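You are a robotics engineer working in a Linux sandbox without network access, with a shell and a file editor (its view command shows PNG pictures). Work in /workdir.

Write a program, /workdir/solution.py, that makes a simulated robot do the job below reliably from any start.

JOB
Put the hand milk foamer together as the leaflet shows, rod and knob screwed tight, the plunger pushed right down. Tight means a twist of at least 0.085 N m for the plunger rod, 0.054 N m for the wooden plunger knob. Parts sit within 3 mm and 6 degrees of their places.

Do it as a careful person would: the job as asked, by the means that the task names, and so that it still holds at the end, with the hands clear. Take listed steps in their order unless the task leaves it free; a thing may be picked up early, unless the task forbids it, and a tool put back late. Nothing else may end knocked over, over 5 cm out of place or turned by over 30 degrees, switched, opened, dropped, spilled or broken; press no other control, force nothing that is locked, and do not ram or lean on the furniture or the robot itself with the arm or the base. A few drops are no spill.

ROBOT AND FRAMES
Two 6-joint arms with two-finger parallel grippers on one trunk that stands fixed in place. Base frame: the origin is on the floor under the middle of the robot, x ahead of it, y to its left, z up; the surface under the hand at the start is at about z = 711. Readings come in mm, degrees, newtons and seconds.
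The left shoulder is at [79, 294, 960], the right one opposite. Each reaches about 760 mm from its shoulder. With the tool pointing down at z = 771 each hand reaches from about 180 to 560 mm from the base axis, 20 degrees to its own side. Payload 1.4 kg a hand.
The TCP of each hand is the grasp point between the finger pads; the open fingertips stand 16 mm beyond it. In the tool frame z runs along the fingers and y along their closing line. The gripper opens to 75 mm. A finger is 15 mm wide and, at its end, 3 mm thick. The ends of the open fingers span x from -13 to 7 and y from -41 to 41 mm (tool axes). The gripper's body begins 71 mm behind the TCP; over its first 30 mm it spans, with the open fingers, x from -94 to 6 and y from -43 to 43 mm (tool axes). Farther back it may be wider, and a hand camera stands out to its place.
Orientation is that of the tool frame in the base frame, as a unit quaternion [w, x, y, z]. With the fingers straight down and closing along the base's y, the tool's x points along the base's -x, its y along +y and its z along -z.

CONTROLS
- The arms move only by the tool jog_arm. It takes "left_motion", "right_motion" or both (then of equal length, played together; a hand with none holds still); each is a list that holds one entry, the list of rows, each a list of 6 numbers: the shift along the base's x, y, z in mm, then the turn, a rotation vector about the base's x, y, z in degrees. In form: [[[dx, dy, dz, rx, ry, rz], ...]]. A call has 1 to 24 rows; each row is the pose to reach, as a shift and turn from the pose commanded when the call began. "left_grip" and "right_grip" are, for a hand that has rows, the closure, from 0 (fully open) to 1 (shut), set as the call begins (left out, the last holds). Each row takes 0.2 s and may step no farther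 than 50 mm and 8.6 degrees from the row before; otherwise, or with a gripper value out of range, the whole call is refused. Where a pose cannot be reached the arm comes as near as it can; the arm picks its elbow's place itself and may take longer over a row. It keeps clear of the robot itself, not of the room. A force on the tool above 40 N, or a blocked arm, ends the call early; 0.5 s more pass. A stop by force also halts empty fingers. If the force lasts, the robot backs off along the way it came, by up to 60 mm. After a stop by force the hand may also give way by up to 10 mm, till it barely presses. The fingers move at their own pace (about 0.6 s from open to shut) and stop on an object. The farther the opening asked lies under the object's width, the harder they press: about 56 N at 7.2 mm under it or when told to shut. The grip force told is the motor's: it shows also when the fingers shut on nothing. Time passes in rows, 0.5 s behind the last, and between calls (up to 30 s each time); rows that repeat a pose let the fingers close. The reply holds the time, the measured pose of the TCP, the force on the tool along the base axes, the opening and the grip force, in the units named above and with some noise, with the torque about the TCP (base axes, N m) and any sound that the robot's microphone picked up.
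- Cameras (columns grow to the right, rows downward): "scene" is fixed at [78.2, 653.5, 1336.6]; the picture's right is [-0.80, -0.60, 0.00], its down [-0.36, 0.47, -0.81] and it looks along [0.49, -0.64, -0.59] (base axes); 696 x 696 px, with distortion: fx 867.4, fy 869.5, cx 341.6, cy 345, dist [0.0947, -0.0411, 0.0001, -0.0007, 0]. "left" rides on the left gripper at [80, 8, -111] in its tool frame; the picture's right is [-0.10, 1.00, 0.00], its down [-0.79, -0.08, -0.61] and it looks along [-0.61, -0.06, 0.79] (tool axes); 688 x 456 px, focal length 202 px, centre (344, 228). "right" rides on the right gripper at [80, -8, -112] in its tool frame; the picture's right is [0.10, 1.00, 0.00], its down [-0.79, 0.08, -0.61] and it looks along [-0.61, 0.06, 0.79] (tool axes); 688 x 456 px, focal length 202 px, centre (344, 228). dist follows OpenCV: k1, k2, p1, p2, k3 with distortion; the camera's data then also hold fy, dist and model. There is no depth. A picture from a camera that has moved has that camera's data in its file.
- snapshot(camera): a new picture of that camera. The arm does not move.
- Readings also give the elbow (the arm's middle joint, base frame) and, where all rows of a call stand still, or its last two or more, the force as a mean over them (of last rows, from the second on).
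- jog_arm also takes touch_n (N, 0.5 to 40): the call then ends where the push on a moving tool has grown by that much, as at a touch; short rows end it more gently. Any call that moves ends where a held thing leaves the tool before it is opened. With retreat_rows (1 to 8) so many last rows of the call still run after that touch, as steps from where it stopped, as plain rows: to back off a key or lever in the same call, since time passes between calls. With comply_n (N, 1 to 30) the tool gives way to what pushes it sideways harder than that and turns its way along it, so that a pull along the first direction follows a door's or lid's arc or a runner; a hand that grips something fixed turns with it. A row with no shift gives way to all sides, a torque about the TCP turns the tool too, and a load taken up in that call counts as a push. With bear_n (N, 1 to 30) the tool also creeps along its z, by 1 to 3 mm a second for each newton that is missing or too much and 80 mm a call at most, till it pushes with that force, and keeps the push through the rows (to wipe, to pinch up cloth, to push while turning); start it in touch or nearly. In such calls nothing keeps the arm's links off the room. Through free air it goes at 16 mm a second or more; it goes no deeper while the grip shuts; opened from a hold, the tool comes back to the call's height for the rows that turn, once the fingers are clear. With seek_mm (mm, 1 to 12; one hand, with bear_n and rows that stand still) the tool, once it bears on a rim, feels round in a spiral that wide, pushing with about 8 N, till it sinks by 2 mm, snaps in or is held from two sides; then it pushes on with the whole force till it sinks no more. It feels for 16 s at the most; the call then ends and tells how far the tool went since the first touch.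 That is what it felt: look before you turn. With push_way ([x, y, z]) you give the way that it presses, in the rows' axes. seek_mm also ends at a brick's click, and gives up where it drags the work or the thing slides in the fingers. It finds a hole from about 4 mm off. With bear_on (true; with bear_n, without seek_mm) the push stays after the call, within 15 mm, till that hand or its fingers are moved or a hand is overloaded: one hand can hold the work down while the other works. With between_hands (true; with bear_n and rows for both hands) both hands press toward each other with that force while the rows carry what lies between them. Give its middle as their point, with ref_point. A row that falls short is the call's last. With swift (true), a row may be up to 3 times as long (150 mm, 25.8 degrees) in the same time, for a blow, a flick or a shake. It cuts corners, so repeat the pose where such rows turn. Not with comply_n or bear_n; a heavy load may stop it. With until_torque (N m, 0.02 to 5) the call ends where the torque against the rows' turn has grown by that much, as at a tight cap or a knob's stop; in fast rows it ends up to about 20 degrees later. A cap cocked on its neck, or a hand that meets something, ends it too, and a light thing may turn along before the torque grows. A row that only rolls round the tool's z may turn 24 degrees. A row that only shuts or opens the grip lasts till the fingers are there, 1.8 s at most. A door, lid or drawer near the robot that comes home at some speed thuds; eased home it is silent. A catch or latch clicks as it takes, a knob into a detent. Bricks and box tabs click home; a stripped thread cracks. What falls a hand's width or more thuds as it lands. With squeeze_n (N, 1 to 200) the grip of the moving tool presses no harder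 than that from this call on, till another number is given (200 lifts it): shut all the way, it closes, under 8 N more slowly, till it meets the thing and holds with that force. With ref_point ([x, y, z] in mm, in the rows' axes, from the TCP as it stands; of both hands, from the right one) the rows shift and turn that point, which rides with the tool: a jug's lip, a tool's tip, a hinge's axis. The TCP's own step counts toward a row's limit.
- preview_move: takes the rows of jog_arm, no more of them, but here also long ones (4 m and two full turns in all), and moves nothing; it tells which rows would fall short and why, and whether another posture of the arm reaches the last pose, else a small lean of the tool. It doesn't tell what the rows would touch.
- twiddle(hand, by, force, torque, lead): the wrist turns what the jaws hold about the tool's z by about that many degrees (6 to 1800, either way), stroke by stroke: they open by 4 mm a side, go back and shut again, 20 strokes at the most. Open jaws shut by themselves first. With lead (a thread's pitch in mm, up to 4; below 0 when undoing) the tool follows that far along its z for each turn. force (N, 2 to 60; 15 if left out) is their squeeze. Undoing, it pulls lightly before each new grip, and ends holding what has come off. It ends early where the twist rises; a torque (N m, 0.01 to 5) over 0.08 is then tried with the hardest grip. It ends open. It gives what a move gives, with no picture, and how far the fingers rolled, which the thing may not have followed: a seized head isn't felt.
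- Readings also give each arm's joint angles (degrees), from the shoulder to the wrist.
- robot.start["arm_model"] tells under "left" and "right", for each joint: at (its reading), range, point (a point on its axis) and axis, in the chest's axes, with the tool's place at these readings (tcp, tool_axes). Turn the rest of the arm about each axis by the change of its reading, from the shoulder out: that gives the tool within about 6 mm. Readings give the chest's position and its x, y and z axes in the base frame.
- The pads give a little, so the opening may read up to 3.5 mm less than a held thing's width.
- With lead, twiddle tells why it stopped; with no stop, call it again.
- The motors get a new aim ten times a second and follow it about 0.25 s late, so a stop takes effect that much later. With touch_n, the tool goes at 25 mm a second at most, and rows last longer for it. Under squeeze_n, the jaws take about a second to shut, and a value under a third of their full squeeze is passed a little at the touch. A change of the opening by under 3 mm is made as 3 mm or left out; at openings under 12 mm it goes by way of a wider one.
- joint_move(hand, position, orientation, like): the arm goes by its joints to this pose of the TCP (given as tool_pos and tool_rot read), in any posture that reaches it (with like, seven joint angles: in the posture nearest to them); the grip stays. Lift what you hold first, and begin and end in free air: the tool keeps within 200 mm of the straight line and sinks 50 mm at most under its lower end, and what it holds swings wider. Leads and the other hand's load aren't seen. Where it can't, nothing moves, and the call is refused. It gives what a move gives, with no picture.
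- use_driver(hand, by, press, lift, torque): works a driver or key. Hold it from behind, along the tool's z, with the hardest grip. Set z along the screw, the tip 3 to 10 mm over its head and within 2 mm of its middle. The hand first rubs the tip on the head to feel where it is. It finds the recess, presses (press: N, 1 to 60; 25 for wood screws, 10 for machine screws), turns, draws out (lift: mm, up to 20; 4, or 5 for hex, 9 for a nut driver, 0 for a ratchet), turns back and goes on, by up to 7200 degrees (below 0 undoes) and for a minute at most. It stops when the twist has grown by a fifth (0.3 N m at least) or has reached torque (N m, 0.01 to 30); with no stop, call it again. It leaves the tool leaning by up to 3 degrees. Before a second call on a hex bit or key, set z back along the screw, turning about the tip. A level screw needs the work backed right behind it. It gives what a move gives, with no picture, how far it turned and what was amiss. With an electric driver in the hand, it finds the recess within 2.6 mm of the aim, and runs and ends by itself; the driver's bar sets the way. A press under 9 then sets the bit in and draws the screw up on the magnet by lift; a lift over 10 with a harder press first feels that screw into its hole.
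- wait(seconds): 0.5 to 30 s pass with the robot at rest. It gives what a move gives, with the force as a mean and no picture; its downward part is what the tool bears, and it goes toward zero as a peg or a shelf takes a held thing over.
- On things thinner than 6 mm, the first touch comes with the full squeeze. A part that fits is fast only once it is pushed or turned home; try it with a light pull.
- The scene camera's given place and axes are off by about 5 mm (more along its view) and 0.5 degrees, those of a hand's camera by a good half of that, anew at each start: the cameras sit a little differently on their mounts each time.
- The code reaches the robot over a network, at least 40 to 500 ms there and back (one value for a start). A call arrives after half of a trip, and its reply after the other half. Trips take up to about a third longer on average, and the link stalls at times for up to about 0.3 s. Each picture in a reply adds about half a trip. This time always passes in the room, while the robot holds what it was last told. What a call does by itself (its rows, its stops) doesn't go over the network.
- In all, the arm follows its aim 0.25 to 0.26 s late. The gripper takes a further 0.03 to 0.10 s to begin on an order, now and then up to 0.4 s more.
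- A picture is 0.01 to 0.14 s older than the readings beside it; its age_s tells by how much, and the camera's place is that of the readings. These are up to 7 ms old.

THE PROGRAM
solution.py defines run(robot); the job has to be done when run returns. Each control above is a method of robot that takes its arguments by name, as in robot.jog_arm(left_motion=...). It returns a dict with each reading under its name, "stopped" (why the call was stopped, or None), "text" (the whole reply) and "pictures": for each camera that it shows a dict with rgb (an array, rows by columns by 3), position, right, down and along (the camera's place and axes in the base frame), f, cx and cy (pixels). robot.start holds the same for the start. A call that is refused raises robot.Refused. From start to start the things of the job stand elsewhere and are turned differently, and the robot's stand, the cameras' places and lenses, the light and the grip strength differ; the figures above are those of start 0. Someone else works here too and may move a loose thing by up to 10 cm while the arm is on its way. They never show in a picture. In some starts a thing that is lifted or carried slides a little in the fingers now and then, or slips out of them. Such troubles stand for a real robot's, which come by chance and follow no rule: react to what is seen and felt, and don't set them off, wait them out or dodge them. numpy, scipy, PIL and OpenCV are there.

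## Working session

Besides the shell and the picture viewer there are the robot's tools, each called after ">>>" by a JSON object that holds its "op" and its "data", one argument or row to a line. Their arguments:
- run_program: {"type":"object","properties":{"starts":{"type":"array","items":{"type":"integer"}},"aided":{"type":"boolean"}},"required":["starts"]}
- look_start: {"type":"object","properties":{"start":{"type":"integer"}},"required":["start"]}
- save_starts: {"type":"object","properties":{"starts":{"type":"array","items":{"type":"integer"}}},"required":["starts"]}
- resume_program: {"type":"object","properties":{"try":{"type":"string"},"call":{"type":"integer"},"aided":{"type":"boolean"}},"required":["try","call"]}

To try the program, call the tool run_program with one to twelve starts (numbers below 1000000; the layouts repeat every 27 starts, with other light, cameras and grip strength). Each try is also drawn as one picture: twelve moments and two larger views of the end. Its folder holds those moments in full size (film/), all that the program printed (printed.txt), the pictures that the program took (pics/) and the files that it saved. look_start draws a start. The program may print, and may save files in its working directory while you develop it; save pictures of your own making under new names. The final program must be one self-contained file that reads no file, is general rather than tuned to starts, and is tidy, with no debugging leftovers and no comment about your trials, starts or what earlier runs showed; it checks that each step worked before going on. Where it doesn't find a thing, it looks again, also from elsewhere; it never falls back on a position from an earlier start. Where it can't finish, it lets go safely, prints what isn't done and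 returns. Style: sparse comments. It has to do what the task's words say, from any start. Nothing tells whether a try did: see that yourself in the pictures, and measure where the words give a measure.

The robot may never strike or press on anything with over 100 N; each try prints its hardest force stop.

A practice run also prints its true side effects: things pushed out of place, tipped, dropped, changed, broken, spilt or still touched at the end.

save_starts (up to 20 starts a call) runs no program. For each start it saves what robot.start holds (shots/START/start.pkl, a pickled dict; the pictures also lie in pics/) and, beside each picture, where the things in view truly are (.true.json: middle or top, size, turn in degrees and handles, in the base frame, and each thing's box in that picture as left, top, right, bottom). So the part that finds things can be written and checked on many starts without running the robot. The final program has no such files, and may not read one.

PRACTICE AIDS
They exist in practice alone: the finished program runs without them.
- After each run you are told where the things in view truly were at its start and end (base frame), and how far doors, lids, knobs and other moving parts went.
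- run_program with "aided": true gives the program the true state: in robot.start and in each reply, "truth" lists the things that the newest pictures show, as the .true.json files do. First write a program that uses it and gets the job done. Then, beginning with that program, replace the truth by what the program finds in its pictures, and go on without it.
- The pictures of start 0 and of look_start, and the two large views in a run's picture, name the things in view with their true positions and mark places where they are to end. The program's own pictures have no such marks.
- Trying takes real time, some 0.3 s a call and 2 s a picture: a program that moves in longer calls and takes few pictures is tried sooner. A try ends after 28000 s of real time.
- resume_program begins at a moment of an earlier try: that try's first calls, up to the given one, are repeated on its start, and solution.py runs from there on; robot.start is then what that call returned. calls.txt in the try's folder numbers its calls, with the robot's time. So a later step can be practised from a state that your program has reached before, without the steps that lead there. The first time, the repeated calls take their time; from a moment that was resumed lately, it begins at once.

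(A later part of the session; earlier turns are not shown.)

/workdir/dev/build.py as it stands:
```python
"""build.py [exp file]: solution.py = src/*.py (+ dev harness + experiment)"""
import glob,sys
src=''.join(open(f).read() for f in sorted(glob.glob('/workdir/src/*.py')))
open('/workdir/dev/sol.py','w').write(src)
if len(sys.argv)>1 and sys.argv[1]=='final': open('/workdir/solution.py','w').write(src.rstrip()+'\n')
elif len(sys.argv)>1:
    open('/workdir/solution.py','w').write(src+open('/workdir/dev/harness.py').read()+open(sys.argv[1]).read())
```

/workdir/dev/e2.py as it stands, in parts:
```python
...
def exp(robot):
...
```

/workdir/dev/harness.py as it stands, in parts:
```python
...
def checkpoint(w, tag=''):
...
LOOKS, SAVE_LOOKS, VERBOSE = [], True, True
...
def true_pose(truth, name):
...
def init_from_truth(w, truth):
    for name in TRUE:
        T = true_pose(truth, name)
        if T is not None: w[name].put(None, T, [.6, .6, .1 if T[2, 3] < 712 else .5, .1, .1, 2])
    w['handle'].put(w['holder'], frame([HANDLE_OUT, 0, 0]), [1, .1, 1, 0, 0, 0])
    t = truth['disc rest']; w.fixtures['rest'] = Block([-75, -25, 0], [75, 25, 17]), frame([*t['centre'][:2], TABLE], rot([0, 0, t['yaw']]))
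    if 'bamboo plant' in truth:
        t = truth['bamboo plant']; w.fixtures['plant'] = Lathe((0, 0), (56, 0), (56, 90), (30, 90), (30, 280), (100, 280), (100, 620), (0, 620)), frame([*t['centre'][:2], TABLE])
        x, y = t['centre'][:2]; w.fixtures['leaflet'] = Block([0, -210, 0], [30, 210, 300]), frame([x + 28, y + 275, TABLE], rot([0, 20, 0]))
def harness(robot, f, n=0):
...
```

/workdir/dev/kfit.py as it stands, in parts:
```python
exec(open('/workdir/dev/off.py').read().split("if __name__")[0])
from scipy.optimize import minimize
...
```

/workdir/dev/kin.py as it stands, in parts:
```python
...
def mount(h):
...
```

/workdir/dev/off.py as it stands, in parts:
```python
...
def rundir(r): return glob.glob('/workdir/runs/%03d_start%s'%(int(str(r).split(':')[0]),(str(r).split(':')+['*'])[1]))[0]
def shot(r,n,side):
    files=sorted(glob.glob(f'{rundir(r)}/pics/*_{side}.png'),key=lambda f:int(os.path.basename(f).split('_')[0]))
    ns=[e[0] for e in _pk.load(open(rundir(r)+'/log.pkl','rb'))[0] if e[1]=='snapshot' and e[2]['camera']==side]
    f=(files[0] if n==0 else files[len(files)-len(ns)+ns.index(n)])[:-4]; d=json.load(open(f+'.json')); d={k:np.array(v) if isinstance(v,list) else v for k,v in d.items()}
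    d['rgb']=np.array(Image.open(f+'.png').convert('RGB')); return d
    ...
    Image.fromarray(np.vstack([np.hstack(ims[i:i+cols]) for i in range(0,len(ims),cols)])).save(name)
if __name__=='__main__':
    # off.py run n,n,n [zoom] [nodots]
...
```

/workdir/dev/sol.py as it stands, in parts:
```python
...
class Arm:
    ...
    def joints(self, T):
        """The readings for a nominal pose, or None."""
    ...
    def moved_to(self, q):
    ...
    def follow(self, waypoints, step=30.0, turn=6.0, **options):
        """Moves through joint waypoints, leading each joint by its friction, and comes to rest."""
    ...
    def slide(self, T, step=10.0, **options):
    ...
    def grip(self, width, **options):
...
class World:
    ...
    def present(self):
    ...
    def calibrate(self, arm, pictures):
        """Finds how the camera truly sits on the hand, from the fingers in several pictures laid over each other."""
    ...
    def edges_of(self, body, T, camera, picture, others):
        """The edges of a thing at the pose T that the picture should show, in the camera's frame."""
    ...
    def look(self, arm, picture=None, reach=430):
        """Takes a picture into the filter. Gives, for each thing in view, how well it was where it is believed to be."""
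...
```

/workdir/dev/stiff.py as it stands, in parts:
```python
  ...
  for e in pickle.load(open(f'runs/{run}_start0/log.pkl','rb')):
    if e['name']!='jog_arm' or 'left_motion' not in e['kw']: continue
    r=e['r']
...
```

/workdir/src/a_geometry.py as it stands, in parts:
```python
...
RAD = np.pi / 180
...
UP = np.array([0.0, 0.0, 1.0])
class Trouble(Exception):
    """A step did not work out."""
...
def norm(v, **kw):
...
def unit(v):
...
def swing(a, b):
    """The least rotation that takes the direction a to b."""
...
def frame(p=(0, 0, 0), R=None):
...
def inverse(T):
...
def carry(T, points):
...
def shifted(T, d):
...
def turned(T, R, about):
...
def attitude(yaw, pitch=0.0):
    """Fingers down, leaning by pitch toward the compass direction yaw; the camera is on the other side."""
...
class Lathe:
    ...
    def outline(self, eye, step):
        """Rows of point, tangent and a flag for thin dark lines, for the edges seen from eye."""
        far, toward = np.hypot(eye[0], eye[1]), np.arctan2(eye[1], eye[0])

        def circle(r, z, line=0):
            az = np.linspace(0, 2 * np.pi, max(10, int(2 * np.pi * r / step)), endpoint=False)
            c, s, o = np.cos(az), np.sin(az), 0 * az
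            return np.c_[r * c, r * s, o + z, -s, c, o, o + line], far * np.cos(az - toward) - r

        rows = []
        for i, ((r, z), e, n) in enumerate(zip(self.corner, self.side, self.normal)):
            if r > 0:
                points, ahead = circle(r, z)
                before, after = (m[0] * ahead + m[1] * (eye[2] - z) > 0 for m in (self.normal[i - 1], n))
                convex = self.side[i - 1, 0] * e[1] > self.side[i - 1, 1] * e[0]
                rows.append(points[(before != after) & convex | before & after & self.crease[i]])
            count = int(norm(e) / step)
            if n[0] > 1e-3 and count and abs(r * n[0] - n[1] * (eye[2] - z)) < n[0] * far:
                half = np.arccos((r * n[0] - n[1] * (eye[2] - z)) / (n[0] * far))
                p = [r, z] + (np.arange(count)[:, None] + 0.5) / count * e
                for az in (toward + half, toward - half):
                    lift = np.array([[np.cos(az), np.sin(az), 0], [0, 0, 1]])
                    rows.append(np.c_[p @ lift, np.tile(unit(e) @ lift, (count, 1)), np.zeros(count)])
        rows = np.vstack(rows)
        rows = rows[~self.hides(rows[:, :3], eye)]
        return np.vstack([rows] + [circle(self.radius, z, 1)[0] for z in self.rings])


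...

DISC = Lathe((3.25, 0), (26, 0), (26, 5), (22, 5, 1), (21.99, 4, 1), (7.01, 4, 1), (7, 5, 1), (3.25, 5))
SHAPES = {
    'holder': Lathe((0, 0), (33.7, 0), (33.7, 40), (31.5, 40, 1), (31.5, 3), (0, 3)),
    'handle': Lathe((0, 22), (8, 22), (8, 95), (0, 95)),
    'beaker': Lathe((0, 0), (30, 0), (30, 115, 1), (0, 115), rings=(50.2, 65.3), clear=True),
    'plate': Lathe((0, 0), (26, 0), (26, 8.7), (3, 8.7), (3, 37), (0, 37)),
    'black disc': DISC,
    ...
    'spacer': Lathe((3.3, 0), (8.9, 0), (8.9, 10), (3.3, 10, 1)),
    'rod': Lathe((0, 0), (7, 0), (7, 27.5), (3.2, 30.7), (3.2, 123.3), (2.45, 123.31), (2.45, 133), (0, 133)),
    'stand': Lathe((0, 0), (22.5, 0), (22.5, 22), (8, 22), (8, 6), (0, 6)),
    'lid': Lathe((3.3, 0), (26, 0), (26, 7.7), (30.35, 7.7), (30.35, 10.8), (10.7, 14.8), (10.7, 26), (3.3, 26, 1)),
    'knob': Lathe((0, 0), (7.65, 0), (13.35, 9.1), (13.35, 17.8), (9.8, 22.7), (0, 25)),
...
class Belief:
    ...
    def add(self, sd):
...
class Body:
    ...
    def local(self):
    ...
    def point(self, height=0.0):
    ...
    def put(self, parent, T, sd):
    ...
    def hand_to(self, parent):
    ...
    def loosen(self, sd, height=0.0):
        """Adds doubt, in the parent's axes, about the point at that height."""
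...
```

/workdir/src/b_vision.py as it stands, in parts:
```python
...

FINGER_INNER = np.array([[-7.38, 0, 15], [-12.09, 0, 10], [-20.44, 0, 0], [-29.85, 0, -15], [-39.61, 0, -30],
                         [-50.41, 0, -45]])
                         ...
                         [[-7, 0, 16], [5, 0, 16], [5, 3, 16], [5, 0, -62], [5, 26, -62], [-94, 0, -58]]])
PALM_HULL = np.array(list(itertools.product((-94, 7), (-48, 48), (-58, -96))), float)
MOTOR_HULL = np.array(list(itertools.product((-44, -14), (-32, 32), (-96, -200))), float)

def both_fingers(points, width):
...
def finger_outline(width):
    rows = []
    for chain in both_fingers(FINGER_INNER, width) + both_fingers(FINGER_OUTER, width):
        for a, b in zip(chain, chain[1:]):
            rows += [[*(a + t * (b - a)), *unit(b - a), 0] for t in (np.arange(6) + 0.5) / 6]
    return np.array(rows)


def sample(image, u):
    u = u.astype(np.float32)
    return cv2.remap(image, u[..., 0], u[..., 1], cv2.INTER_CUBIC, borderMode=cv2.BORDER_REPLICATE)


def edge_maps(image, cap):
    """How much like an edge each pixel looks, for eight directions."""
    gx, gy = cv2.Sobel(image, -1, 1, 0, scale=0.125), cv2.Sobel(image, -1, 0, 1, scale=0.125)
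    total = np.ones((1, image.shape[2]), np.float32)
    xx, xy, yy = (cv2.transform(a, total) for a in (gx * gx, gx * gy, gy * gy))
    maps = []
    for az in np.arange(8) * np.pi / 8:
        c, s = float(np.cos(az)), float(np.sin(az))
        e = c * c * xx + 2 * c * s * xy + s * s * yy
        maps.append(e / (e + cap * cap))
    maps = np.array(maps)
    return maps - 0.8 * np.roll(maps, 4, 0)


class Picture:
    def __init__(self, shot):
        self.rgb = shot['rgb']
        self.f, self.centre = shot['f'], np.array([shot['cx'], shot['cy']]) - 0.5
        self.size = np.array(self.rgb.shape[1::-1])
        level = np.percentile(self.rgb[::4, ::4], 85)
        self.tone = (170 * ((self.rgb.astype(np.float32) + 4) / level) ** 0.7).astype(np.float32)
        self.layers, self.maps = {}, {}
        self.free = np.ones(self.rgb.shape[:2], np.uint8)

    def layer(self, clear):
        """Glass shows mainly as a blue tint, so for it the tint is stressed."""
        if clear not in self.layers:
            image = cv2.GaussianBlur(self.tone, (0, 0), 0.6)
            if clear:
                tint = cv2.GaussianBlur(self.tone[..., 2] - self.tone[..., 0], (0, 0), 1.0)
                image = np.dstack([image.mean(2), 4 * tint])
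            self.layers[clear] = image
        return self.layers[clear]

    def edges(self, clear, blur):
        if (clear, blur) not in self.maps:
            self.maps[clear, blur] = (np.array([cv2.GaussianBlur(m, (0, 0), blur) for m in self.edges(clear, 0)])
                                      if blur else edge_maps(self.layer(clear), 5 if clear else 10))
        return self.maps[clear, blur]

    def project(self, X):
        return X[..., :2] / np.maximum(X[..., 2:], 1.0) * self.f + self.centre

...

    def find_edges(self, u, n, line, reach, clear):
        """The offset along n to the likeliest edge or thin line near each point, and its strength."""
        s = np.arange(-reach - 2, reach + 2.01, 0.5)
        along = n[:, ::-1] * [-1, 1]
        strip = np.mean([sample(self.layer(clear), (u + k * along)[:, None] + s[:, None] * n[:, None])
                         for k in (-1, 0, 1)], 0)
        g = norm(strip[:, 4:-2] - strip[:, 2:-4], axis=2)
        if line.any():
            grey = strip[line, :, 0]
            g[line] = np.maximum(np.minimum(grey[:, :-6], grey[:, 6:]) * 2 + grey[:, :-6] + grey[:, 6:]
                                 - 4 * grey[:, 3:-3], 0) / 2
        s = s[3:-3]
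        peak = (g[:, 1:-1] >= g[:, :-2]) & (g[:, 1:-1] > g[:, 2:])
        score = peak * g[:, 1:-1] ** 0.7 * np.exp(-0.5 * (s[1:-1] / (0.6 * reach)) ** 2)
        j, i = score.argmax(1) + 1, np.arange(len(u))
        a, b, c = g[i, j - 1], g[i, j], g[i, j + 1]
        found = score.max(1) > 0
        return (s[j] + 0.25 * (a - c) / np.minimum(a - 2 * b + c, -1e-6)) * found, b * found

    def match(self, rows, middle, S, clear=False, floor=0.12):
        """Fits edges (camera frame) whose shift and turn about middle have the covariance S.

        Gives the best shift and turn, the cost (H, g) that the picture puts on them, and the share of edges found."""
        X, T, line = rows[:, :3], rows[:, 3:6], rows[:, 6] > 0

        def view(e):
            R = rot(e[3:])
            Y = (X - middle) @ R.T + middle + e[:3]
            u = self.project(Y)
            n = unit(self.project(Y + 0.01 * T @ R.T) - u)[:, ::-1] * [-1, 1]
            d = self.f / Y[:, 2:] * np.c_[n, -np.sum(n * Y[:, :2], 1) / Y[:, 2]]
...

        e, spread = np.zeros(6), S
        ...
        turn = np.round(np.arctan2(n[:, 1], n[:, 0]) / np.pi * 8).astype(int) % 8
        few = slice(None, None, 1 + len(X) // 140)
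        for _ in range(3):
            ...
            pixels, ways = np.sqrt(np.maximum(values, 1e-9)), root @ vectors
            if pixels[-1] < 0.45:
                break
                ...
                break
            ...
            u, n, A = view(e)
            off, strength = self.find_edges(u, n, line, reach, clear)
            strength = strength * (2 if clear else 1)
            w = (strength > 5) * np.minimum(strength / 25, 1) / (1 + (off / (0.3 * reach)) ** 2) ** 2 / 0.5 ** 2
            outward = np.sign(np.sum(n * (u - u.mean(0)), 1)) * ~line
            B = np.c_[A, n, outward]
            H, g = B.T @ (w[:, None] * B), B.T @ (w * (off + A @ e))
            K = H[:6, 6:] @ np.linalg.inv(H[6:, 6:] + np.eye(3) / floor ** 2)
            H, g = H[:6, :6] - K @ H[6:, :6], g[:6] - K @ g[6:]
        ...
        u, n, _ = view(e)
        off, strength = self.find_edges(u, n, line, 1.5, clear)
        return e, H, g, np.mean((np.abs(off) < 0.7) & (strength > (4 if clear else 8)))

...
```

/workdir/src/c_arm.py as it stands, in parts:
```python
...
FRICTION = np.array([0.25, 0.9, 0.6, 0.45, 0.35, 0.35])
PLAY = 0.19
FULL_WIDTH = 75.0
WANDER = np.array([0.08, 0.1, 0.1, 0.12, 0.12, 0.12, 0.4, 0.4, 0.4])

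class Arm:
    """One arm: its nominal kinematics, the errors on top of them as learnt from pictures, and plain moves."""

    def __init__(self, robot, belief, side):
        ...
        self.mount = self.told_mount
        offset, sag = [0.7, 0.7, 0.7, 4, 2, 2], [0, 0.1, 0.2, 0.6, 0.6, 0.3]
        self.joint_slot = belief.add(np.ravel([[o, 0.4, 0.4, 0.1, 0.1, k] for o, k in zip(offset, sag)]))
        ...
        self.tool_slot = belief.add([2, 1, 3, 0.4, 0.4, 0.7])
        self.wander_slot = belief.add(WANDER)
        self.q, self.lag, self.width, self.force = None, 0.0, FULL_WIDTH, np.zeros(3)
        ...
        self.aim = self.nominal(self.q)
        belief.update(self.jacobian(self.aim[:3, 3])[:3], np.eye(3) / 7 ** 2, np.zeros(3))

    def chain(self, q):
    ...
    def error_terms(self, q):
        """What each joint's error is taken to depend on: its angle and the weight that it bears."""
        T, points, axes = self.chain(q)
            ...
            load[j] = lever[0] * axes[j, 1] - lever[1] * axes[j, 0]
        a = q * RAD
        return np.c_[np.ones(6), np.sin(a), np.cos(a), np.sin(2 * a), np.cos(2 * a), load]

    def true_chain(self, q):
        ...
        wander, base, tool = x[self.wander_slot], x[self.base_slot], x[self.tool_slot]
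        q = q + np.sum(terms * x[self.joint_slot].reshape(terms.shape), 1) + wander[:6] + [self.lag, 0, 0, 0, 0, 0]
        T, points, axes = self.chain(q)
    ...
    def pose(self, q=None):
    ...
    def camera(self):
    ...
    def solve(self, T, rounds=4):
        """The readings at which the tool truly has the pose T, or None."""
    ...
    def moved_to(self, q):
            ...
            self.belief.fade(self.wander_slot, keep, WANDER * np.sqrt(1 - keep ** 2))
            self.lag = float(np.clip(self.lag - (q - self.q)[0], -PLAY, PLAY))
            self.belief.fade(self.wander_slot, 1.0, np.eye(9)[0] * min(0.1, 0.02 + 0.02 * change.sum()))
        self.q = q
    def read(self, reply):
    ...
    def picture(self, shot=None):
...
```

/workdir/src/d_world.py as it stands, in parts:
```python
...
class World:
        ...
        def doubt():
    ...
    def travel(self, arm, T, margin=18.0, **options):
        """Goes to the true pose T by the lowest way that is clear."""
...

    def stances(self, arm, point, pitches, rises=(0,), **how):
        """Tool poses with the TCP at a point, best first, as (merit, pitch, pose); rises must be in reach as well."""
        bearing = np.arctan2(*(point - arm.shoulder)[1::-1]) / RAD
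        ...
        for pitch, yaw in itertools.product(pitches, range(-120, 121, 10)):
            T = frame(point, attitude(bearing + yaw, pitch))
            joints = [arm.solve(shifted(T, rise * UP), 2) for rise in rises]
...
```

View /workdir/view/a.png

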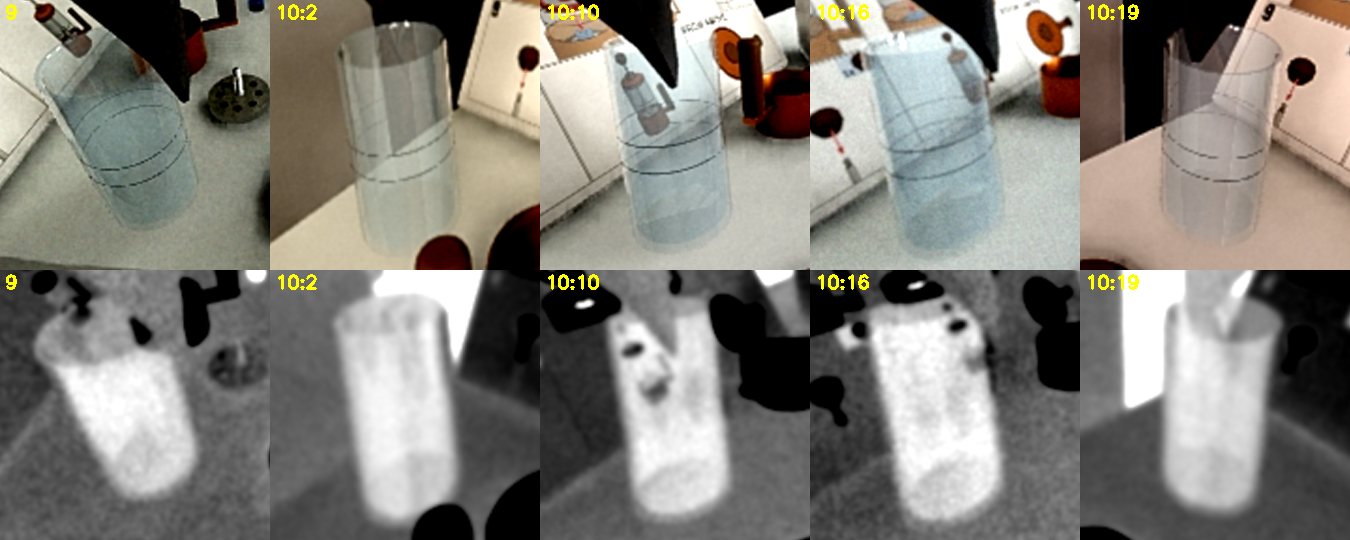

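```bash
cd /workdir; python3 - <<'E'
s=open('src/a_geometry.py').read()
s=s.replace('''        """Rows of point, tangent and a flag for thin dark lines, for the edges seen from eye."""''','''        """Rows of point, tangent and contour number for the edges seen from eye; thin dark lines count below 0."""''')
s=s.replace("def circle(r, z, line=0):","def circle(r, z, number):").replace("o + line]","o + number]").replace("circle(r, z)\n","circle(r, z, i)\n")
s=s.replace("(count, 1)), np.zeros(count)])","(count, 1)), np.full(count, i + 0.5)])")
s=s.replace("[circle(self.radius, z, 1)[0] for z in self.rings]","[circle(r, z, -1 - i)[0] for i, (r, z) in enumerate(self.rings)]")
s=s.replace("rings=(50.2, 65.3)","rings=((30, 50.2), (30, 65.3))")
open('src/a_geometry.py','w').write(s)

s=open('src/b_vision.py').read()
a=s.index("    def layer(self, clear):"); b=s.index("    def project(self")
s=s[:a]+'''    def edges(self, clear, blur):
        if (clear, blur) not in self.maps:
            self.maps[clear, blur] = (np.array([cv2.GaussianBlur(m, (0, 0), blur) for m in self.edges(clear, 0)])
                                      if blur else edge_maps(self.tint if clear else self.soft, 8))
        return self.maps[clear, blur]

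'''+s[b:]
s=s.replace("""        self.layers, self.maps = {}, {}
""","""        self.soft = cv2.GaussianBlur(self.tone, (0, 0), 0.6)
        self.tint = 7 * cv2.GaussianBlur(self.tone[..., 2] - self.tone[..., 0], (0, 0), 1.0)[..., None]
        self.noise = 0.6 + 0.33 * np.median(np.abs(cv2.Laplacian(self.tone[:200, :, 1], -1)))
        self.maps = {}
""")
s=s.replace("""    gx, gy = cv2.Sobel(image, -1, 1, 0, scale=0.125), cv2.Sobel(image, -1, 0, 1, scale=0.125)
    total = np.ones((1, image.shape[2]), np.float32)
    xx, xy, yy = (cv2.transform(a, total) for a in (gx * gx, gx * gy, gy * gy))
""","""    gx, gy = (cv2.Sobel(image, -1, i, 1 - i, scale=0.125).reshape(image.shape) for i in (1, 0))
    xx, xy, yy = (np.einsum('ijk,ijk->ij', a, b) for a, b in ((gx, gx), (gx, gy), (gy, gy)))
""")
s=s.replace("""    return cv2.remap(image, u[..., 0], u[..., 1], cv2.INTER_CUBIC, borderMode=cv2.BORDER_REPLICATE)""","""    values = cv2.remap(image, u[..., 0], u[..., 1], cv2.INTER_CUBIC, borderMode=cv2.BORDER_REPLICATE)
    return values.reshape(*u.shape[:2], -1)""")
a=s.index("    def find_edges("); b=s.index("        s = s[3:-3]")
s=s[:a]+'''    def find_edges(self, u, n, contour, reach, clear):
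        """The offset along n to the likeliest edge or thin line near each point, and its strength over the noise."""
        s = np.arange(-reach - 2, reach + 2.01, 0.5)
        along, line = n[:, ::-1] * [-1, 1], contour < 0
        apart = np.sum(np.square(u[:, None] - u), 2)
        pool = np.exp(-apart / (40 if clear else 10)) * (contour[:, None] == contour) * (n @ n.T > 0.7)
        pool /= pool.sum(1, keepdims=True)

        def strips(image):
            values = sum(sample(image, (u + k * along)[:, None] + s[:, None] * n[:, None]) for k in (-0.6, 0.6)) / 2
            return np.tensordot(pool, values, 1)

        strip = strips(self.tint if clear else self.soft)
        g = norm(strip[:, 4:-2] - strip[:, 2:-4], axis=2)
        if line.any():
            grey = strips(self.soft)[line].mean(2)
            dip = np.minimum(grey[:, :-6], grey[:, 6:]) * 0.5 + (grey[:, :-6] + grey[:, 6:]) * 0.25 - grey[:, 3:-3]
            g[line] = 4 * np.maximum(dip, 0)
        g /= self.noise
'''+s[b:]
s=s.replace("X, T, line = rows[:, :3], rows[:, 3:6], rows[:, 6] > 0","X, T, contour = rows[:, :3], rows[:, 3:6], rows[:, 6]\n        line = contour < 0\n        slack = np.where(clear & ~line, 2.0, 1.0)")
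s=s.replace("few = slice(None, None, 1 + len(X) // 140)","few = np.flatnonzero(~line)\n        few = few[::1 + len(few) // 140]")
s=s.replace("if pixels[-1] < 0.45:","if pixels[-1] < 0.45 or len(few) < 10:")
s=s.replace("""self.find_edges(u, n, line, reach, clear)
            strength = strength * (2 if clear else 1)
            w = (strength > 5) * np.minimum(strength / 25, 1) / (1 + (off / (0.3 * reach)) ** 2) ** 2 / 0.5 ** 2
""","""self.find_edges(u, n, contour, reach, clear)
            sd = slack * np.hypot(0.45, 4 / (strength + 1e-3))
            w = (strength > 2) / (1 + (off / (0.3 * reach * slack)) ** 2) ** 2 / sd ** 2
""")
s=s.replace("np.eye(3) / floor ** 2)","np.diag(1 / np.square([floor, floor, 0.6 if clear else 0.2])))")
s=s.replace("""self.find_edges(u, n, line, 1.5, clear)
        return e, H, g, np.mean((np.abs(off) < 0.7) & (strength > (4 if clear else 8)))""","""self.find_edges(u, n, contour, 2.0, clear)
        return e, H, g, np.mean((np.abs(off) < 0.75 * slack) & (strength > 3))""")
s=s.replace("""    for chain in both_fingers(FINGER_INNER, width) + both_fingers(FINGER_OUTER, width):
        for a, b in zip(chain, chain[1:]):
            rows += [[*(a + t * (b - a)), *unit(b - a), 0] for t in (np.arange(6) + 0.5) / 6]""","""    for number, chain in enumerate(both_fingers(FINGER_INNER, width) + both_fingers(FINGER_OUTER, width)):
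        for a, b in zip(chain, chain[1:]):
            rows += [[*(a + t * (b - a)), *unit(b - a), number] for t in (np.arange(6) + 0.5) / 6]""")
a=s.index("FINGER_INNER ="); b=s.index("PALM_HULL =")
s=s[:a]+'''FINGER_INNER = np.array([[-5.88, 0, 13.5], [-10.59, 0, 8.5], [-18.94, 0, -1.5], [-28.35, 0, -16.5], [-38.11, 0, -31.5],
                         [-48.91, 0, -46.5]])
FINGER_OUTER = np.array([[6.5, 2.9, 12.5], [6.5, 4.54, 3.5], [6.5, 7.18, -11.5], [6.5, 13.33, -26.5],
                         [6.5, 19.66, -41.5], [6.5, 23.69, -51.5]])
FINGER_HULL = np.vstack([FINGER_INNER, FINGER_OUTER,
                         [[-6, 0, 15], [6.5, 0, 15], [6.5, 3, 15], [6.5, 0, -62], [6.5, 26, -58], [-60, 0, -58]]])
'''+s[b:]
s=s.replace("(-94, 7), (-48, 48), (-58, -96)","(-94, -2), (-44, 44), (-61, -88)").replace("(-44, -14), (-32, 32), (-96, -200)","(-44, -14), (-27, 27), (-90, -200)")
open('src/b_vision.py','w').write(s)

s=open('src/c_arm.py').read()
a=s.index("        offset, sag ="); b=s.index("        self.wander_slot")
s=s[:a]+'''        self.joint_slot = belief.add(np.c_[OFFSET_DOUBT, [0.12] * 6, [0.12] * 6, 0.3 * SAG, PLAY_DOUBT].ravel())
        self.base_slot = belief.add([30, 30, 30, 0.2, 0.2, 0.4])
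        self.tool_slot = belief.add([0.8, 0.4, 1.0, 0.2, 0.2, 0.2])
        belief.x[self.joint_slot] = np.c_[np.zeros((6, 3)), SAG, PLAY].ravel()
        belief.x[self.base_slot][3:] = 0.2 * s, -0.45, 0
        belief.x[self.tool_slot][3:] = 0.07, -0.19, 0
'''+s[b:]
s=s.replace("PLAY = 0.19\n","""OFFSET_DOUBT = np.array([0.5, 0.5, 0.5, 3.5, 2.5, 2.5])
SAG = np.array([0, 0.04, 0.02, 0.4, 0.7, 0])
PLAY = np.array([0.1, 0, 0, 0.04, 0.05, 0])
PLAY_DOUBT = np.array([0.05, 0, 0, 0.04, 0.04, 0])
""").replace("[0.08, 0.1, 0.1, 0.12, 0.12, 0.12, 0.4, 0.4, 0.4]","[0.05, 0.04, 0.04, 0.07, 0.06, 0.1, 0.35, 0.35, 0.35]")
s=s.replace("its angle and the weight that it bears.","its angle, the weight that it bears, and its play.")
s=s.replace("""        a = q * RAD
        return np.c_[np.ones(6), np.sin(a), np.cos(a), np.sin(2 * a), np.cos(2 * a), load]""","""        return np.c_[np.ones(6), np.sin(q * RAD), np.cos(q * RAD), load, np.r_[self.lag, np.tanh(load[1:] / 0.03)]]""")
s=s.replace(" + wander[:6] + [self.lag, 0, 0, 0, 0, 0]"," + wander[:6]")
s=s.replace("np.clip(self.lag - (q - self.q)[0], -PLAY, PLAY)","np.clip(self.lag - (q - self.q)[0] / PLAY[0], -1, 1)").replace("min(0.1, 0.02 + 0.02 * change.sum())","min(0.06, 0.015 + 0.02 * change.sum())")
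s=s.replace("np.eye(3) / 7 ** 2","np.eye(3) / 5 ** 2")
open('src/c_arm.py','w').write(s)
E
cat > dev/replay.py <<'E'
"""replay the looks of e2-type runs with the current code; returns records"""
exec(open('/workdir/dev/off.py').read().split("if __name__")[0])
VERBOSE=False
class Fake: pass
def truth_of(s):
    T={}
    for k in (s,s+27):
      for f in glob.glob(f'/workdir/shots/{k}/pics/*.true.json'):
        for t in json.load(open(f))['things']: T.setdefault(t['name'],t)
    return T
def replay(r,each=None):
    s=int(rundir(r).split('start')[1]); rb=Fake(); rb.n=0; rb.start=_pk.load(open(f'/workdir/shots/{s}/start.pkl','rb')); log,L=_pk.load(open(rundir(r)+'/log.pkl','rb'))
    w=World(rb); k=0; pics={'left':[],'right':[]}
    for arm in w.arms: pics[arm.side].append(arm.picture(rb.start['pictures'][arm.side]))
    init_from_truth(w,truth_of(s))
    for n,name,kw,rep in log:
        arm=w.left if 'left_motion' in kw or kw.get('camera')=='left' else w.right
        if name=='jog_arm': arm.read(rep); continue
        p=arm.picture(shot(r,n,arm.side)); p.n=n
        if len(pics[arm.side])<4:
            pics[arm.side].append(p)
            if len(pics[arm.side])==4: w.calibrate(arm,pics[arm.side])
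            continue
        c=arm.camera(); seen=w.look(arm,p); LOOKS[-1]['inn']=arm.camera()[:3,3]-c[:3,3]
        if each: each(w,arm,p,seen)
    return w
E
cat > dev/shape.py <<'E'
exec(open('/workdir/dev/replay.py').read())
R={}
def each(w,arm,p,seen):
    cam=arm.camera(); oth=[(b,b.pose()) for b in w.present()]
    for b,T in oth:
        if seen.get(b.name,0)<.35 or norm(T[:3,3]-cam[:3,3])>300: continue
        rows,_=w.edges_of(b,T,cam,p,oth); X=rows[:,:3]; u=p.project(X); n=unit(p.project(X+.01*rows[:,3:6])-u)[:,::-1]*[-1,1]
        off,st=p.find_edges(u,n,rows[:,6],3,b.shape.clear); V=inverse(cam)@T; Xb=carry(inverse(V),X)
        d=p.f/X[:,2:]*np.c_[n,-np.sum(n*X[:,:2],1)/X[:,2]]@V[:3,:3]
        A=np.c_[np.sum(d[:,:2]*unit(Xb[:,:2]),1),d[:,2],off,st]
        for c in set(rows[:,6]): R.setdefault((b.name,c),[]).append(A[rows[:,6]==c])
for r in sys.argv[1:]:
    LOOKS.clear(); t=_tm.time(); w=replay(r,each)
    print(r,'innov',np.median([norm(l['inn']) for l in LOOKS]).round(2),np.percentile([norm(l['inn']) for l in LOOKS],90).round(2),{k[:5]:np.percentile([l['seen'][k] for l in LOOKS if k in l['seen']],[10,50]) for k in w.things if any(k in l['seen'] for l in LOOKS)},round(_tm.time()-t))
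for (k,c),A in sorted(R.items()):
    A=np.vstack(A); ok=A[:,3]>3; B=A[ok]; x=np.zeros(2)
    if len(B)<60: continue
    for sc in(1.5,1,.6,.4,.4):
        e=B[:,2]-B[:,:2]@x; wt=1/(1+(e/sc)**2)**2; x=np.linalg.solve(B[:,:2].T@(wt[:,None]*B[:,:2])+np.eye(2)*3,B[:,:2].T@(wt*B[:,2]))
    print(k,c,SHAPES[k].corner[int(c)] if c>=0 else '','n',len(A),'vis %.2f'%ok.mean(),'str %.0f'%np.median(A[:,3]),'dr,dz',x,'res %.2f'%np.median(np.abs(e)))
E
python3 dev/shape.py 9 10:2 10:10 10:16 10:19
```

```text
9 innov 0.49 1.3 {'holde': array([0.6 , 0.78]), 'handl': array([0.33, 0.46]), 'beake': array([0.49, 0.61]), 'plate': array([0., 0.]), 'black': array([0.87, 0.93]), 'red d': array([0.82, 0.93]), 'space': array([0.83, 1.  ]), 'rod': array([0.66, 0.78]), 'stand': array([0.92, 0.96]), 'lid': array([0.74, 0.87]), 'knob': array([0.9, 1. ])} 10
10:2 innov 0.61 1.42 {'holde': array([0.58, 0.75]), 'handl': array([0.34, 0.49]), 'beake': array([0.48, 0.66]), 'plate': array([0.76, 0.87]), 'black': array([0.83, 0.93]), 'red d': array([0.84, 0.93]), 'space': array([0.85, 0.97]), 'rod': array([0.46, 0.68]), 'lid': array([0.8, 0.9]), 'knob': array([0.9, 1. ])} 9
10:10 innov 0.5 1.03 {'holde': array([0.62, 0.78]), 'handl': array([0.13, 0.66]), 'beake': array([0.59, 0.68]), 'plate': array([0.66, 0.81]), 'black': array([0.87, 0.93]), 'red d': array([0.83, 0.93]), 'space': array([0.9, 1. ]), 'rod': array([0.6 , 0.76]), 'stand': array([0.86, 0.95]), 'lid': array([0.8 , 0.91]), 'knob': array([0.91, 1.  ])} 10Traceback (most recent call last):
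  File "/workdir/dev/shape.py", line 13, in <module>
    LOOKS.clear(); t=_tm.time(); w=replay(r,each)
                                   ~~~~~~^^^^^^^^
  File "<string>", line 15, in replay
  File "<string>", line 915, in init_from_truth
KeyError: 'disc rest'
```

```bash
cd /workdir; sed -i "s/^    t = truth\['disc rest'\]; w.fixtures/    t = truth.get('disc rest') or dict(centre=(np.array(truth['black mesh disc']['centre']) + truth['red mesh disc']['centre']) \/ 2, yaw=truth['red mesh disc']['yaw']); w.fixtures/" dev/harness.py; python3 dev/shape.py 9 10:2 10:10 10:16 10:19 | tail -n +4 | sed 's/array//g'
```

```text
10:16 innov 0.47 1.45 {'holde': ([0.48, 0.62]), 'handl': ([0.33, 0.49]), 'beake': ([0.33, 0.44]), 'plate': ([0.  , 0.54]), 'black': ([0.75, 0.87]), 'red d': ([0.79, 0.94]), 'space': ([0.75, 0.89]), 'rod': ([0.45, 0.62]), 'lid': ([0.75, 0.88]), 'knob': ([0.76, 0.93])} 8
10:19 innov 0.7 1.51 {'holde': ([0.61, 0.78]), 'handl': ([0.22, 0.57]), 'beake': ([0.46, 0.61]), 'plate': ([0., 0.]), 'black': ([0.84, 0.93]), 'red d': ([0.84, 0.94]), 'space': ([0.92, 1.  ]), 'rod': ([0.56, 0.74]), 'stand': ([0.86, 0.95]), 'lid': ([0.79, 0.89]), 'knob': ([0.89, 0.98])} 9
beaker -2.0  n 2016 vis 0.85 str 12 dr,dz [0.04 0.01] res 0.11
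beaker -1.0  n 2067 vis 0.85 str 11 dr,dz [0.07 0.06] res 0.11
beaker 1.0 [30.  0.] n 845 vis 0.76 str 4 dr,dz [-0.02  1.01] res 0.35
beaker 1.5 [30.  0.] n 2350 vis 0.81 str 5 dr,dz [-0.19 -0.  ] res 0.85
beaker 2.0 [ 30. 115.] n 1600 vis 0.84 str 7 dr,dz [-0.04 -0.05] res 0.48
black disc 0.0 [3.25 0.  ] n 489 vis 1.00 str 19 dr,dz [ 0.03 -0.36] res 1.03
black disc 1.0 [26.  0.] n 4481 vis 0.99 str 13 dr,dz [-0.25 -0.18] res 0.26
black disc 1.5 [26.  0.] n 527 vis 0.99 str 23 dr,dz [-0.16 -0.  ] res 0.16
black disc 2.0 [26.  5.] n 6869 vis 1.00 str 37 dr,dz [-0.03 -0.04] res 0.10
black disc 3.0 [22.  5.] n 9707 vis 1.00 str 49 dr,dz [-0.03 -0.4 ] res 0.16
black disc 4.0 [21.99  4.  ] n 5716 vis 1.00 str 49 dr,dz [ 0.2  -0.01] res 0.12
black disc 5.0 [7.01 4.  ] n 1465 vis 1.00 str 47 dr,dz [-0.24 -0.05] res 0.13
black disc 6.0 [7. 5.] n 3089 vis 1.00 str 47 dr,dz [-0.01 -0.19] res 0.15
black disc 7.0 [3.25 5.  ] n 813 vis 0.99 str 23 dr,dz [-0.36 -0.46] res 0.56
handle 1.0 [ 8. 22.] n 450 vis 0.24 str 2 dr,dz [-0.25 -0.04] res 1.60
handle 1.5 [ 8. 22.] n 2814 vis 0.91 str 22 dr,dz [ 0.27 -0.  ] res 0.55
handle 2.0 [ 8. 95.] n 440 vis 0.98 str 31 dr,dz [ 0.23 -0.14] res 0.51
holder 1.0 [33.7  0. ] n 2078 vis 0.98 str 15 dr,dz [0.14 0.57] res 0.19
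holder 1.5 [33.7  0. ] n 1899 vis 0.94 str 13 dr,dz [-0.12 -0.  ] res 0.53
holder 2.0 [33.7 40. ] n 2913 vis 1.00 str 33 dr,dz [ 0.11 -0.22] res 0.34
holder 3.0 [31.5 40. ] n 4739 vis 0.99 str 27 dr,dz [ 0.22 -0.01] res 0.37
knob 1.0 [7.65 0.  ] n 185 vis 1.00 str 27 dr,dz [-0.05  0.15] res 0.16
knob 1.5 [7.65 0.  ] n 327 vis 1.00 str 27 dr,dz [ 0.05 -0.03] res 0.10
knob 2.0 [13.35  9.1 ] n 987 vis 1.00 str 25 dr,dz [-0.18 -0.31] res 0.13
knob 2.5 [13.35  9.1 ] n 550 vis 1.00 str 35 dr,dz [-0. -0.] res 0.09
knob 3.0 [13.35 17.8 ] n 1225 vis 1.00 str 43 dr,dz [ 0.05 -0.16] res 0.08
knob 3.5 [13.35 17.8 ] n 201 vis 1.00 str 56 dr,dz [0.04 0.03] res 0.07
knob 4.0 [ 9.8 22.7] n 311 vis 1.00 str 59 dr,dz [ 0.17 -0.08] res 0.07
lid 1.0 [26.  0.] n 335 vis 1.00 str 20 dr,dz [-0.12  0.73] res 0.30
lid 3.0 [30.35  7.7 ] n 1860 vis 1.00 str 17 dr,dz [-0.29 -0.39] res 0.24
lid 3.5 [30.35  7.7 ] n 118 vis 1.00 str 19 dr,dz [0.01 0.  ] res 0.14
lid 4.0 [30.35 10.8 ] n 2861 vis 1.00 str 25 dr,dz [ 0.02 -0.17] res 0.13
lid 5.5 [10.7 14.8] n 512 vis 0.91 str 9 dr,dz [ 0.31 -0.  ] res 0.38
lid 6.0 [10.7 26. ] n 910 vis 0.82 str 7 dr,dz [ 0.27 -0.18] res 0.21
lid 7.0 [ 3.3 26. ] n 609 vis 0.97 str 13 dr,dz [ 0.08 -0.08] res 0.25
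plate 1.0 [26.  0.] n 1834 vis 0.92 str 9 dr,dz [-0.16  0.29] res 0.39
plate 1.5 [26.  0.] n 419 vis 0.91 str 12 dr,dz [-0.04 -0.  ] res 0.16
plate 2.0 [26.   8.7] n 2727 vis 0.93 str 15 dr,dz [ 0.06 -0.12] res 0.12
plate 3.5 [3.  8.7] n 1581 vis 0.98 str 26 dr,dz [0.04 0.  ] res 0.37
plate 4.0 [ 3. 37.] n 350 vis 0.97 str 13 dr,dz [ 0.14 -0.88] res 0.42
red disc 0.0 [3.25 0.  ] n 420 vis 1.00 str 15 dr,dz [-0.07 -0.2 ] res 0.84
red disc 1.0 [26.  0.] n 4619 vis 1.00 str 14 dr,dz [0.04 0.15] res 0.13
red disc 1.5 [26.  0.] n 501 vis 1.00 str 18 dr,dz [-0.03 -0.  ] res 0.26
red disc 2.0 [26.  5.] n 6435 vis 1.00 str 32 dr,dz [ 0.04 -0.01] res 0.10
red disc 3.0 [22.  5.] n 9399 vis 1.00 str 30 dr,dz [-0.16 -0.5 ] res 0.19
red disc 4.0 [21.99  4.  ] n 5343 vis 1.00 str 31 dr,dz [ 0.12 -0.09] res 0.07
red disc 5.0 [7.01 4.  ] n 1444 vis 1.00 str 31 dr,dz [-0.19 -0.11] res 0.10
red disc 6.0 [7. 5.] n 2973 vis 1.00 str 29 dr,dz [ 0.06 -0.29] res 0.19
red disc 7.0 [3.25 5.  ] n 782 vis 1.00 str 18 dr,dz [0.16 0.17] res 0.33
rod 1.5 [7. 0.] n 1289 vis 0.89 str 21 dr,dz [-0.06  0.  ] res 0.25
rod 2.0 [ 7.  27.5] n 462 vis 1.00 str 46 dr,dz [0.16 0.03] res 0.24
rod 2.5 [ 7.  27.5] n 91 vis 0.98 str 20 dr,dz [-0.05 -0.06] res 0.43
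rod 3.5 [ 3.2 30.7] n 5849 vis 0.97 str 19 dr,dz [-0.19  0.  ] res 0.28
rod 4.0 [  3.2 123.3] n 137 vis 0.96 str 23 dr,dz [-0.21  0.38] res 0.61
rod 5.5 [  2.45 123.31] n 436 vis 0.98 str 35 dr,dz [-0.05  0.  ] res 0.38
rod 6.0 [  2.45 133.  ] n 266 vis 0.98 str 34 dr,dz [-0.28 -0.35] res 0.54
spacer 0.0 [3.3 0. ] n 169 vis 1.00 str 24 dr,dz [ 0.2  -0.03] res 0.37
spacer 1.0 [8.9 0. ] n 1168 vis 1.00 str 33 dr,dz [-0.08 -0.01] res 0.12
spacer 1.5 [8.9 0. ] n 797 vis 1.00 str 22 dr,dz [-0.05 -0.  ] res 0.10
spacer 2.0 [ 8.9 10. ] n 1372 vis 1.00 str 27 dr,dz [-0.02 -0.17] res 0.10
spacer 3.0 [ 3.3 10. ] n 1129 vis 1.00 str 33 dr,dz [-0.13 -0.07] res 0.17
stand 1.0 [22.5  0. ] n 1303 vis 1.00 str 42 dr,dz [0.25 0.07] res 0.12
stand 1.5 [22.5  0. ] n 850 vis 1.00 str 32 dr,dz [0.03 0.  ] res 0.20
stand 2.0 [22.5 22. ] n 1331 vis 1.00 str 57 dr,dz [ 0.19 -0.11] res 0.12
stand 3.0 [ 8. 22.] n 490 vis 0.96 str 11 dr,dz [-0.17 -0.  ] res 0.24
```

```bash
cd /workdir; python3 - <<'E'
s=open('src/a_geometry.py').read()
s=s.replace("(26, 5), (22, 5, 1), (21.99, 4, 1), (7.01, 4, 1), (7, 5, 1), (3.25, 5))","(26, 5), (22, 5), (21.99, 4, 1), (7.01, 4, 1), (7, 5), (3.25, 5, 1))")
s=s.replace("(33.7, 0), (33.7, 40), (31.5, 40, 1), (31.5, 3)","(33.75, 0), (33.75, 40), (31.7, 40, 1), (31.7, 3)")
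s=s.replace("(30.35, 7.7), (30.35, 10.8), (10.7, 14.8), (10.7, 26)","(30.3, 7.7), (30.3, 10.7), (11, 14.8), (11, 26)")
s=s.replace("(22.5, 0), (22.5, 22)","(22.7, 0), (22.7, 22)").replace("(3.2, 30.7), (3.2, 123.3)","(3.1, 30.7), (3.1, 123.3)").replace("(8, 22), (8, 95)","(8.3, 22), (8.3, 95)")
open('src/a_geometry.py','w').write(s)
s=open('src/d_world.py').read()
s=s.replace('''    def stances(self, arm, point, pitches, rises=(0,), **how):
        """Tool poses with the TCP at a point,''','''    def stances(self, arm, point, pitches, rises=(0,), pad=(0, 0, 0), **how):
        """Tool poses with their point pad at a point,''')
s=s.replace("T = frame(point, attitude(bearing + yaw, pitch))","T = frame(point, attitude(bearing + yaw, pitch)) @ inverse(frame(pad))")
open('src/d_world.py','w').write(s)
E
cat > dev/x_common.py <<'E'
HOLD={'black disc':(2.5,(-2,0,10),52),'red disc':(2.5,(-2,0,10),52),'spacer':(6,(-2,0,11),18),'rod':(112,(0,0,2),6),'lid':(20,(-2,0,10),22),'knob':(13.5,(0,0,6),27),'beaker':(98,(-2,0,2),60),'plate':(6,(-2,0,12),52),'holder':(24,(-2,0,4),67.5)}
def survey(w):
    for arm in w.arms:
        pics=[arm.picture(w.robot.start['pictures'][arm.side])]; s=arm.sign
        for p,yaw,pit in (([400,230*s,960],-15*s,25),([380,170*s,960],-45*s,10),([380,300*s,960],20*s,30)):
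            arm.follow([arm.joints(frame(p,attitude(yaw,pit)))]); pics.append(arm.picture())
        print('calib',w.calibrate(arm,pics),arm.mount[:3,3]-arm.told_mount[:3,3])
        if s>0: init_from_truth(w,w.robot.truth)
        for p in pics[1:]: arm.moved_to(p.q); w.look(arm,p)
        arm.follow([arm.joints(frame([300,330*s,960],attitude(0,10)))])
def refind(w,arm,b):
    for k in range(3):
        if w.look(arm).get(b.name,0)>.45: return k>0
        T=true_pose(w.robot.truth,b.name); print('refind',b.name,T[:3,3]); b.put(None,T,[2,2,.1,.1,.1,2])
    raise Trouble('lost')
def goto(arm,T,tol=1.,tries=3,step=6):
    for k in range(tries):
        e=T[:3,3]-arm.pose()[:3,3]
        if norm(e)<tol: break
        arm.slide(T,step); print('   goto',e,'->',T[:3,3]-arm.pose()[:3,3])
def take(w,arm,name,pitches=(0,),squeeze=25,hold=None):
    b=w[name]; h,pad,d=hold or HOLD[name]; width=min(75,d+22)
    for k in range(3):
        st=w.stances(arm,b.point(h),pitches,(0,45),pad,width=width,between=[b]); m,pitch,T=st[0]; rel=T[:3,3]-b.point()
        print('take',name,'merit',round(m,1),'pitch',pitch,'q',arm.solve(T))
        w.travel(arm,shifted(T,45*UP),width=width)
        if not refind(w,arm,b): break
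    T[:3,3]=b.point()+rel; arm.slide(shifted(T,14*UP)); w.look(arm); T[:3,3]=b.point()+rel; goto(arm,T,1.5); w.look(arm)
    arm.grip(0,squeeze_n=squeeze); print('   width',arm.width,arm.force)
    b.hand_to(arm); b.loosen([1.5,1.5,1.5,1.5,2,1],h); print('   in hand',b.local()[:3,3],b.local()[:3,2])
    arm.slide(shifted(arm.pose(),22*UP),6); w.look(arm); print('   in hand',b.local()[:3,3],b.local()[:3,2],np.sqrt(np.diag(b.doubt(arm))),arm.width)
    return pitch
def over(w,b,target,h,gap,arm):
    """tool pose that stands b upright, its base gap above the target's height h"""
    T=turned(arm.pose(),swing(b.pose()[:3,2],target.pose()[:3,2]),b.point())
    return shifted(T,target.point(h+gap)-b.point())
def bring(w,arm,b,target,h,gap,pitch):
    L=b.local(); st=w.stances(arm,target.point(h+gap),(pitch,),(-gap-20,0),L[:3,3]); T=st[0][2]
    T=turned(T,swing((T@L)[:3,2],UP),target.point(h+gap)); w.travel(arm,T)
def rel(b,t,h): return carry(inverse(t.pose()),b.point())-h*UP
E
cat dev/x_common.py > dev/e3.py; cat >> dev/e3.py <<'E'
def exp(robot):
    w=World(robot); survey(w); L=w.left; P=w['plate']; D=w['black disc']
    w.travel(L,w.stances(L,P.point(70),(0,))[0][2]); refind(w,L,P); w.look(L); refind(w,L,P)
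    checkpoint(w,'surveyed')
    pit=take(w,L,'black disc'); checkpoint(w,'held')
    bring(w,L,D,P,37,20,pit); refind(w,L,P)
    for gap in(10,4,4):
        goto(L,over(w,D,P,37,gap,L),.7,2); w.look(L); print(rel(D,P,37),np.sqrt(np.diag(D.doubt(P))))
    checkpoint(w,'over')
def run(robot): harness(robot,exp)
E
python3 dev/build.py dev/e3.py
```

```text
(no output)
```

>>> {"op": "run_program", "data": {
  "starts": [8],
  "aided": true
}}

```text
start 8: the program ran to its end; ended at 65 s after 40 calls; force stops 0; side effects: hf coarse is still touched; picture: runs/011_start8/film.png
truly, at the start (base frame, mm): copper beaker holder middle [520.0, 152.0, 758.0], turned -153.0 degrees; foamer beaker middle [501.0, 298.0, 768.0], turned -171.0 degrees; plunger foot plate middle [407.0, 156.0, 729.0], turned -41.0 degrees; black mesh disc middle [383.0, 54.0, 735.0], turned -80.0 degrees; blue spacer middle [469.0, 58.0, 716.0], turned 48.0 degrees; red mesh disc middle [400.0, -37.0, 735.0], turned -80.0 degrees; copper foamer lid middle [391.0, 293.0, 724.0], turned 114.0 degrees; plunger rod middle [475.0, -7.0, 783.0], turned -82.0 degrees; wooden plunger knob middle [386.0, -133.0, 723.0], turned 153.0 degrees; disc rest middle [391.0, 9.0, 726.0], turned -80.0 degrees; pebble middle [524.0, -142.0, 798.0], turned 42.0 degrees; pebble middle [538.0, -100.0, 797.0], turned -4.0 degrees; bamboo plant middle [580.0, -137.0, 1018.0], turned -80.0 degrees; rod stand middle [475.0, -7.0, 722.0], turned -82.0 degrees; pebble middle [538.0, -160.0, 797.0], turned -70.0 degrees; pebble middle [560.0, -93.0, 798.0], turned -12.0 degrees
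truly, at the end (base frame, mm): copper beaker holder middle [520.0, 152.0, 758.0], turned -153.0 degrees; foamer beaker middle [501.0, 298.0, 768.0], turned -171.0 degrees; plunger foot plate middle [407.0, 156.0, 729.0], turned -41.0 degrees; black mesh disc middle [406.0, 157.0, 754.0], turned -25.0 degrees; blue spacer middle [469.0, 58.0, 716.0], turned 48.0 degrees; red mesh disc middle [400.0, -36.0, 735.0], turned -80.0 degrees; copper foamer lid middle [391.0, 293.0, 724.0], turned 114.0 degrees; plunger rod middle [475.0, -7.0, 783.0], turned -82.0 degrees; wooden plunger knob middle [386.0, -133.0, 723.0], turned 153.0 degrees; disc rest middle [391.0, 9.0, 726.0], turned -80.0 degrees; rod stand middle [475.0, -7.0, 722.0], turned -82.0 degrees; pebble middle [538.0, -100.0, 797.0], turned -4.0 degrees; leaflet middle [704.0, 138.0, 844.0], turned -90.0 degrees; pebble middle [560.0, -93.0, 798.0], turned -12.0 degrees; pebble middle [582.0, -100.0, 798.0], turned -73.0 degrees; bamboo plant middle [580.0, -137.0, 1018.0], turned -80.0 degrees
calib 0.925 [ 4.23  0.1  -1.98]
  look[2] l holde:0.85 lid:0.90 plate:0.92 black:0.90 space:1.00 handl:0.74 beake:0.57
  look[4] l holde:0.59 lid:1.00 plate:0.76 black:0.93 space:1.00 handl:0.76 beake:0.73
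  look[6] l lid:0.75 handl:0.69 beake:0.63
calib 0.9333333333333333 [ 5.   -1.81 -5.11]
  look[9] r red d:0.91 knob:1.00
  look[11] r red d:0.86 knob:1.00
  look[13] r red d:0.92 knob:1.00
  look[16] l lid:0.85 holde:0.69 plate:0.76 black:0.92 red d:0.98 knob:1.00 handl:0.67 rod:0.39 beake:0.59
  look[17] l lid:0.87 plate:0.80 holde:0.73 black:0.93 red d:0.98 knob:1.00 handl:0.68 rod:0.45 beake:0.62
  look[18] l lid:0.85 plate:0.77 holde:0.72 black:0.93 red d:0.97 knob:1.00 rod:0.67 handl:0.65 beake:0.64
== checkpoint 18 surveyed t=32.2
take black disc merit 16.7 pitch 0 q [ 37.89  56.92  75.37  54.26  87.91 -38.83]
  look[20] l holde:0.98 plate:0.69 black:0.93 red d:0.92 knob:1.00 space:1.00 handl:0.37
  look[22] l plate:0.69 black:0.92 red d:0.96 space:0.98 rod:0.32 handl:0.33
   goto [  1.79  -1.87 -12.31] -> [-1.95  1.8  -0.46]
   goto [-1.95  1.8  -0.46] -> [ 1.51 -0.97  0.98]
   goto [ 1.51 -0.97  0.98] -> [ 0.26  0.1  -0.19]
  look[26] l plate:0.68 black:0.92 red d:0.94 space:0.94 rod:0.30 handl:0.28
   width 51.2 [-0.17  0.03  0.03]
   in hand [-2.67  0.28 11.68] [ 0. -0. -1.]
  look[29] l plate:0.69 holde:0.76 red d:0.97 space:1.00 stand:0.74 rod:0.28 handl:0.40 black:0.96
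   in hand [-2.88 -0.02 12.12] [ 0.  0. -1.] [0.12 0.37 0.52 0.37 0.33 2.24] 51.2
== checkpoint 29 held t=49.7
  look[31] l black:0.92 lid:0.79 holde:0.88 plate:0.60 red d:0.95 knob:1.00 handl:0.63 rod:0.70 beake:0.68
   goto [ 2.65  0.98 -7.7 ] -> [ 3.13 -1.08  2.37]
   goto [ 3.13 -1.08  2.37] -> [-0.82  0.22  0.89]
  look[34] l black:0.88 lid:0.78 plate:0.46 holde:0.59 red d:0.97 knob:1.00 rod:0.76 handl:0.65 beake:0.66
[0.2  0.56 9.45] [0.25 0.16 0.36 0.22 0.24 3.  ]
   goto [-0.49 -0.27 -5.44] -> [ 0.93 -0.85  1.46]
   goto [ 0.93 -0.85  1.46] -> [ 0.92 -0.66  0.43]
  look[37] l black:0.87 lid:0.80 plate:0.44 red d:0.99 knob:1.00 rod:0.75 handl:0.54 beake:0.66
[-1.54 -0.56  3.84] [0.22 0.16 0.33 0.19 0.21 3.  ]
   goto [ 1.49 -0.58  0.16] -> [ 0.03 -0.61  1.23]
   goto [ 0.03 -0.61  1.23] -> [0.9  0.07 1.39]
  look[40] l black:0.87 lid:0.82 plate:0.58 red d:0.99 knob:1.00 rod:0.70 handl:0.56 beake:0.69
[-1.43 -0.59  3.11] [0.21 0.15 0.3  0.18 0.19 3.  ]
== checkpoint 40 over t=64.3
real 60 sim 64.3 calls 40
```

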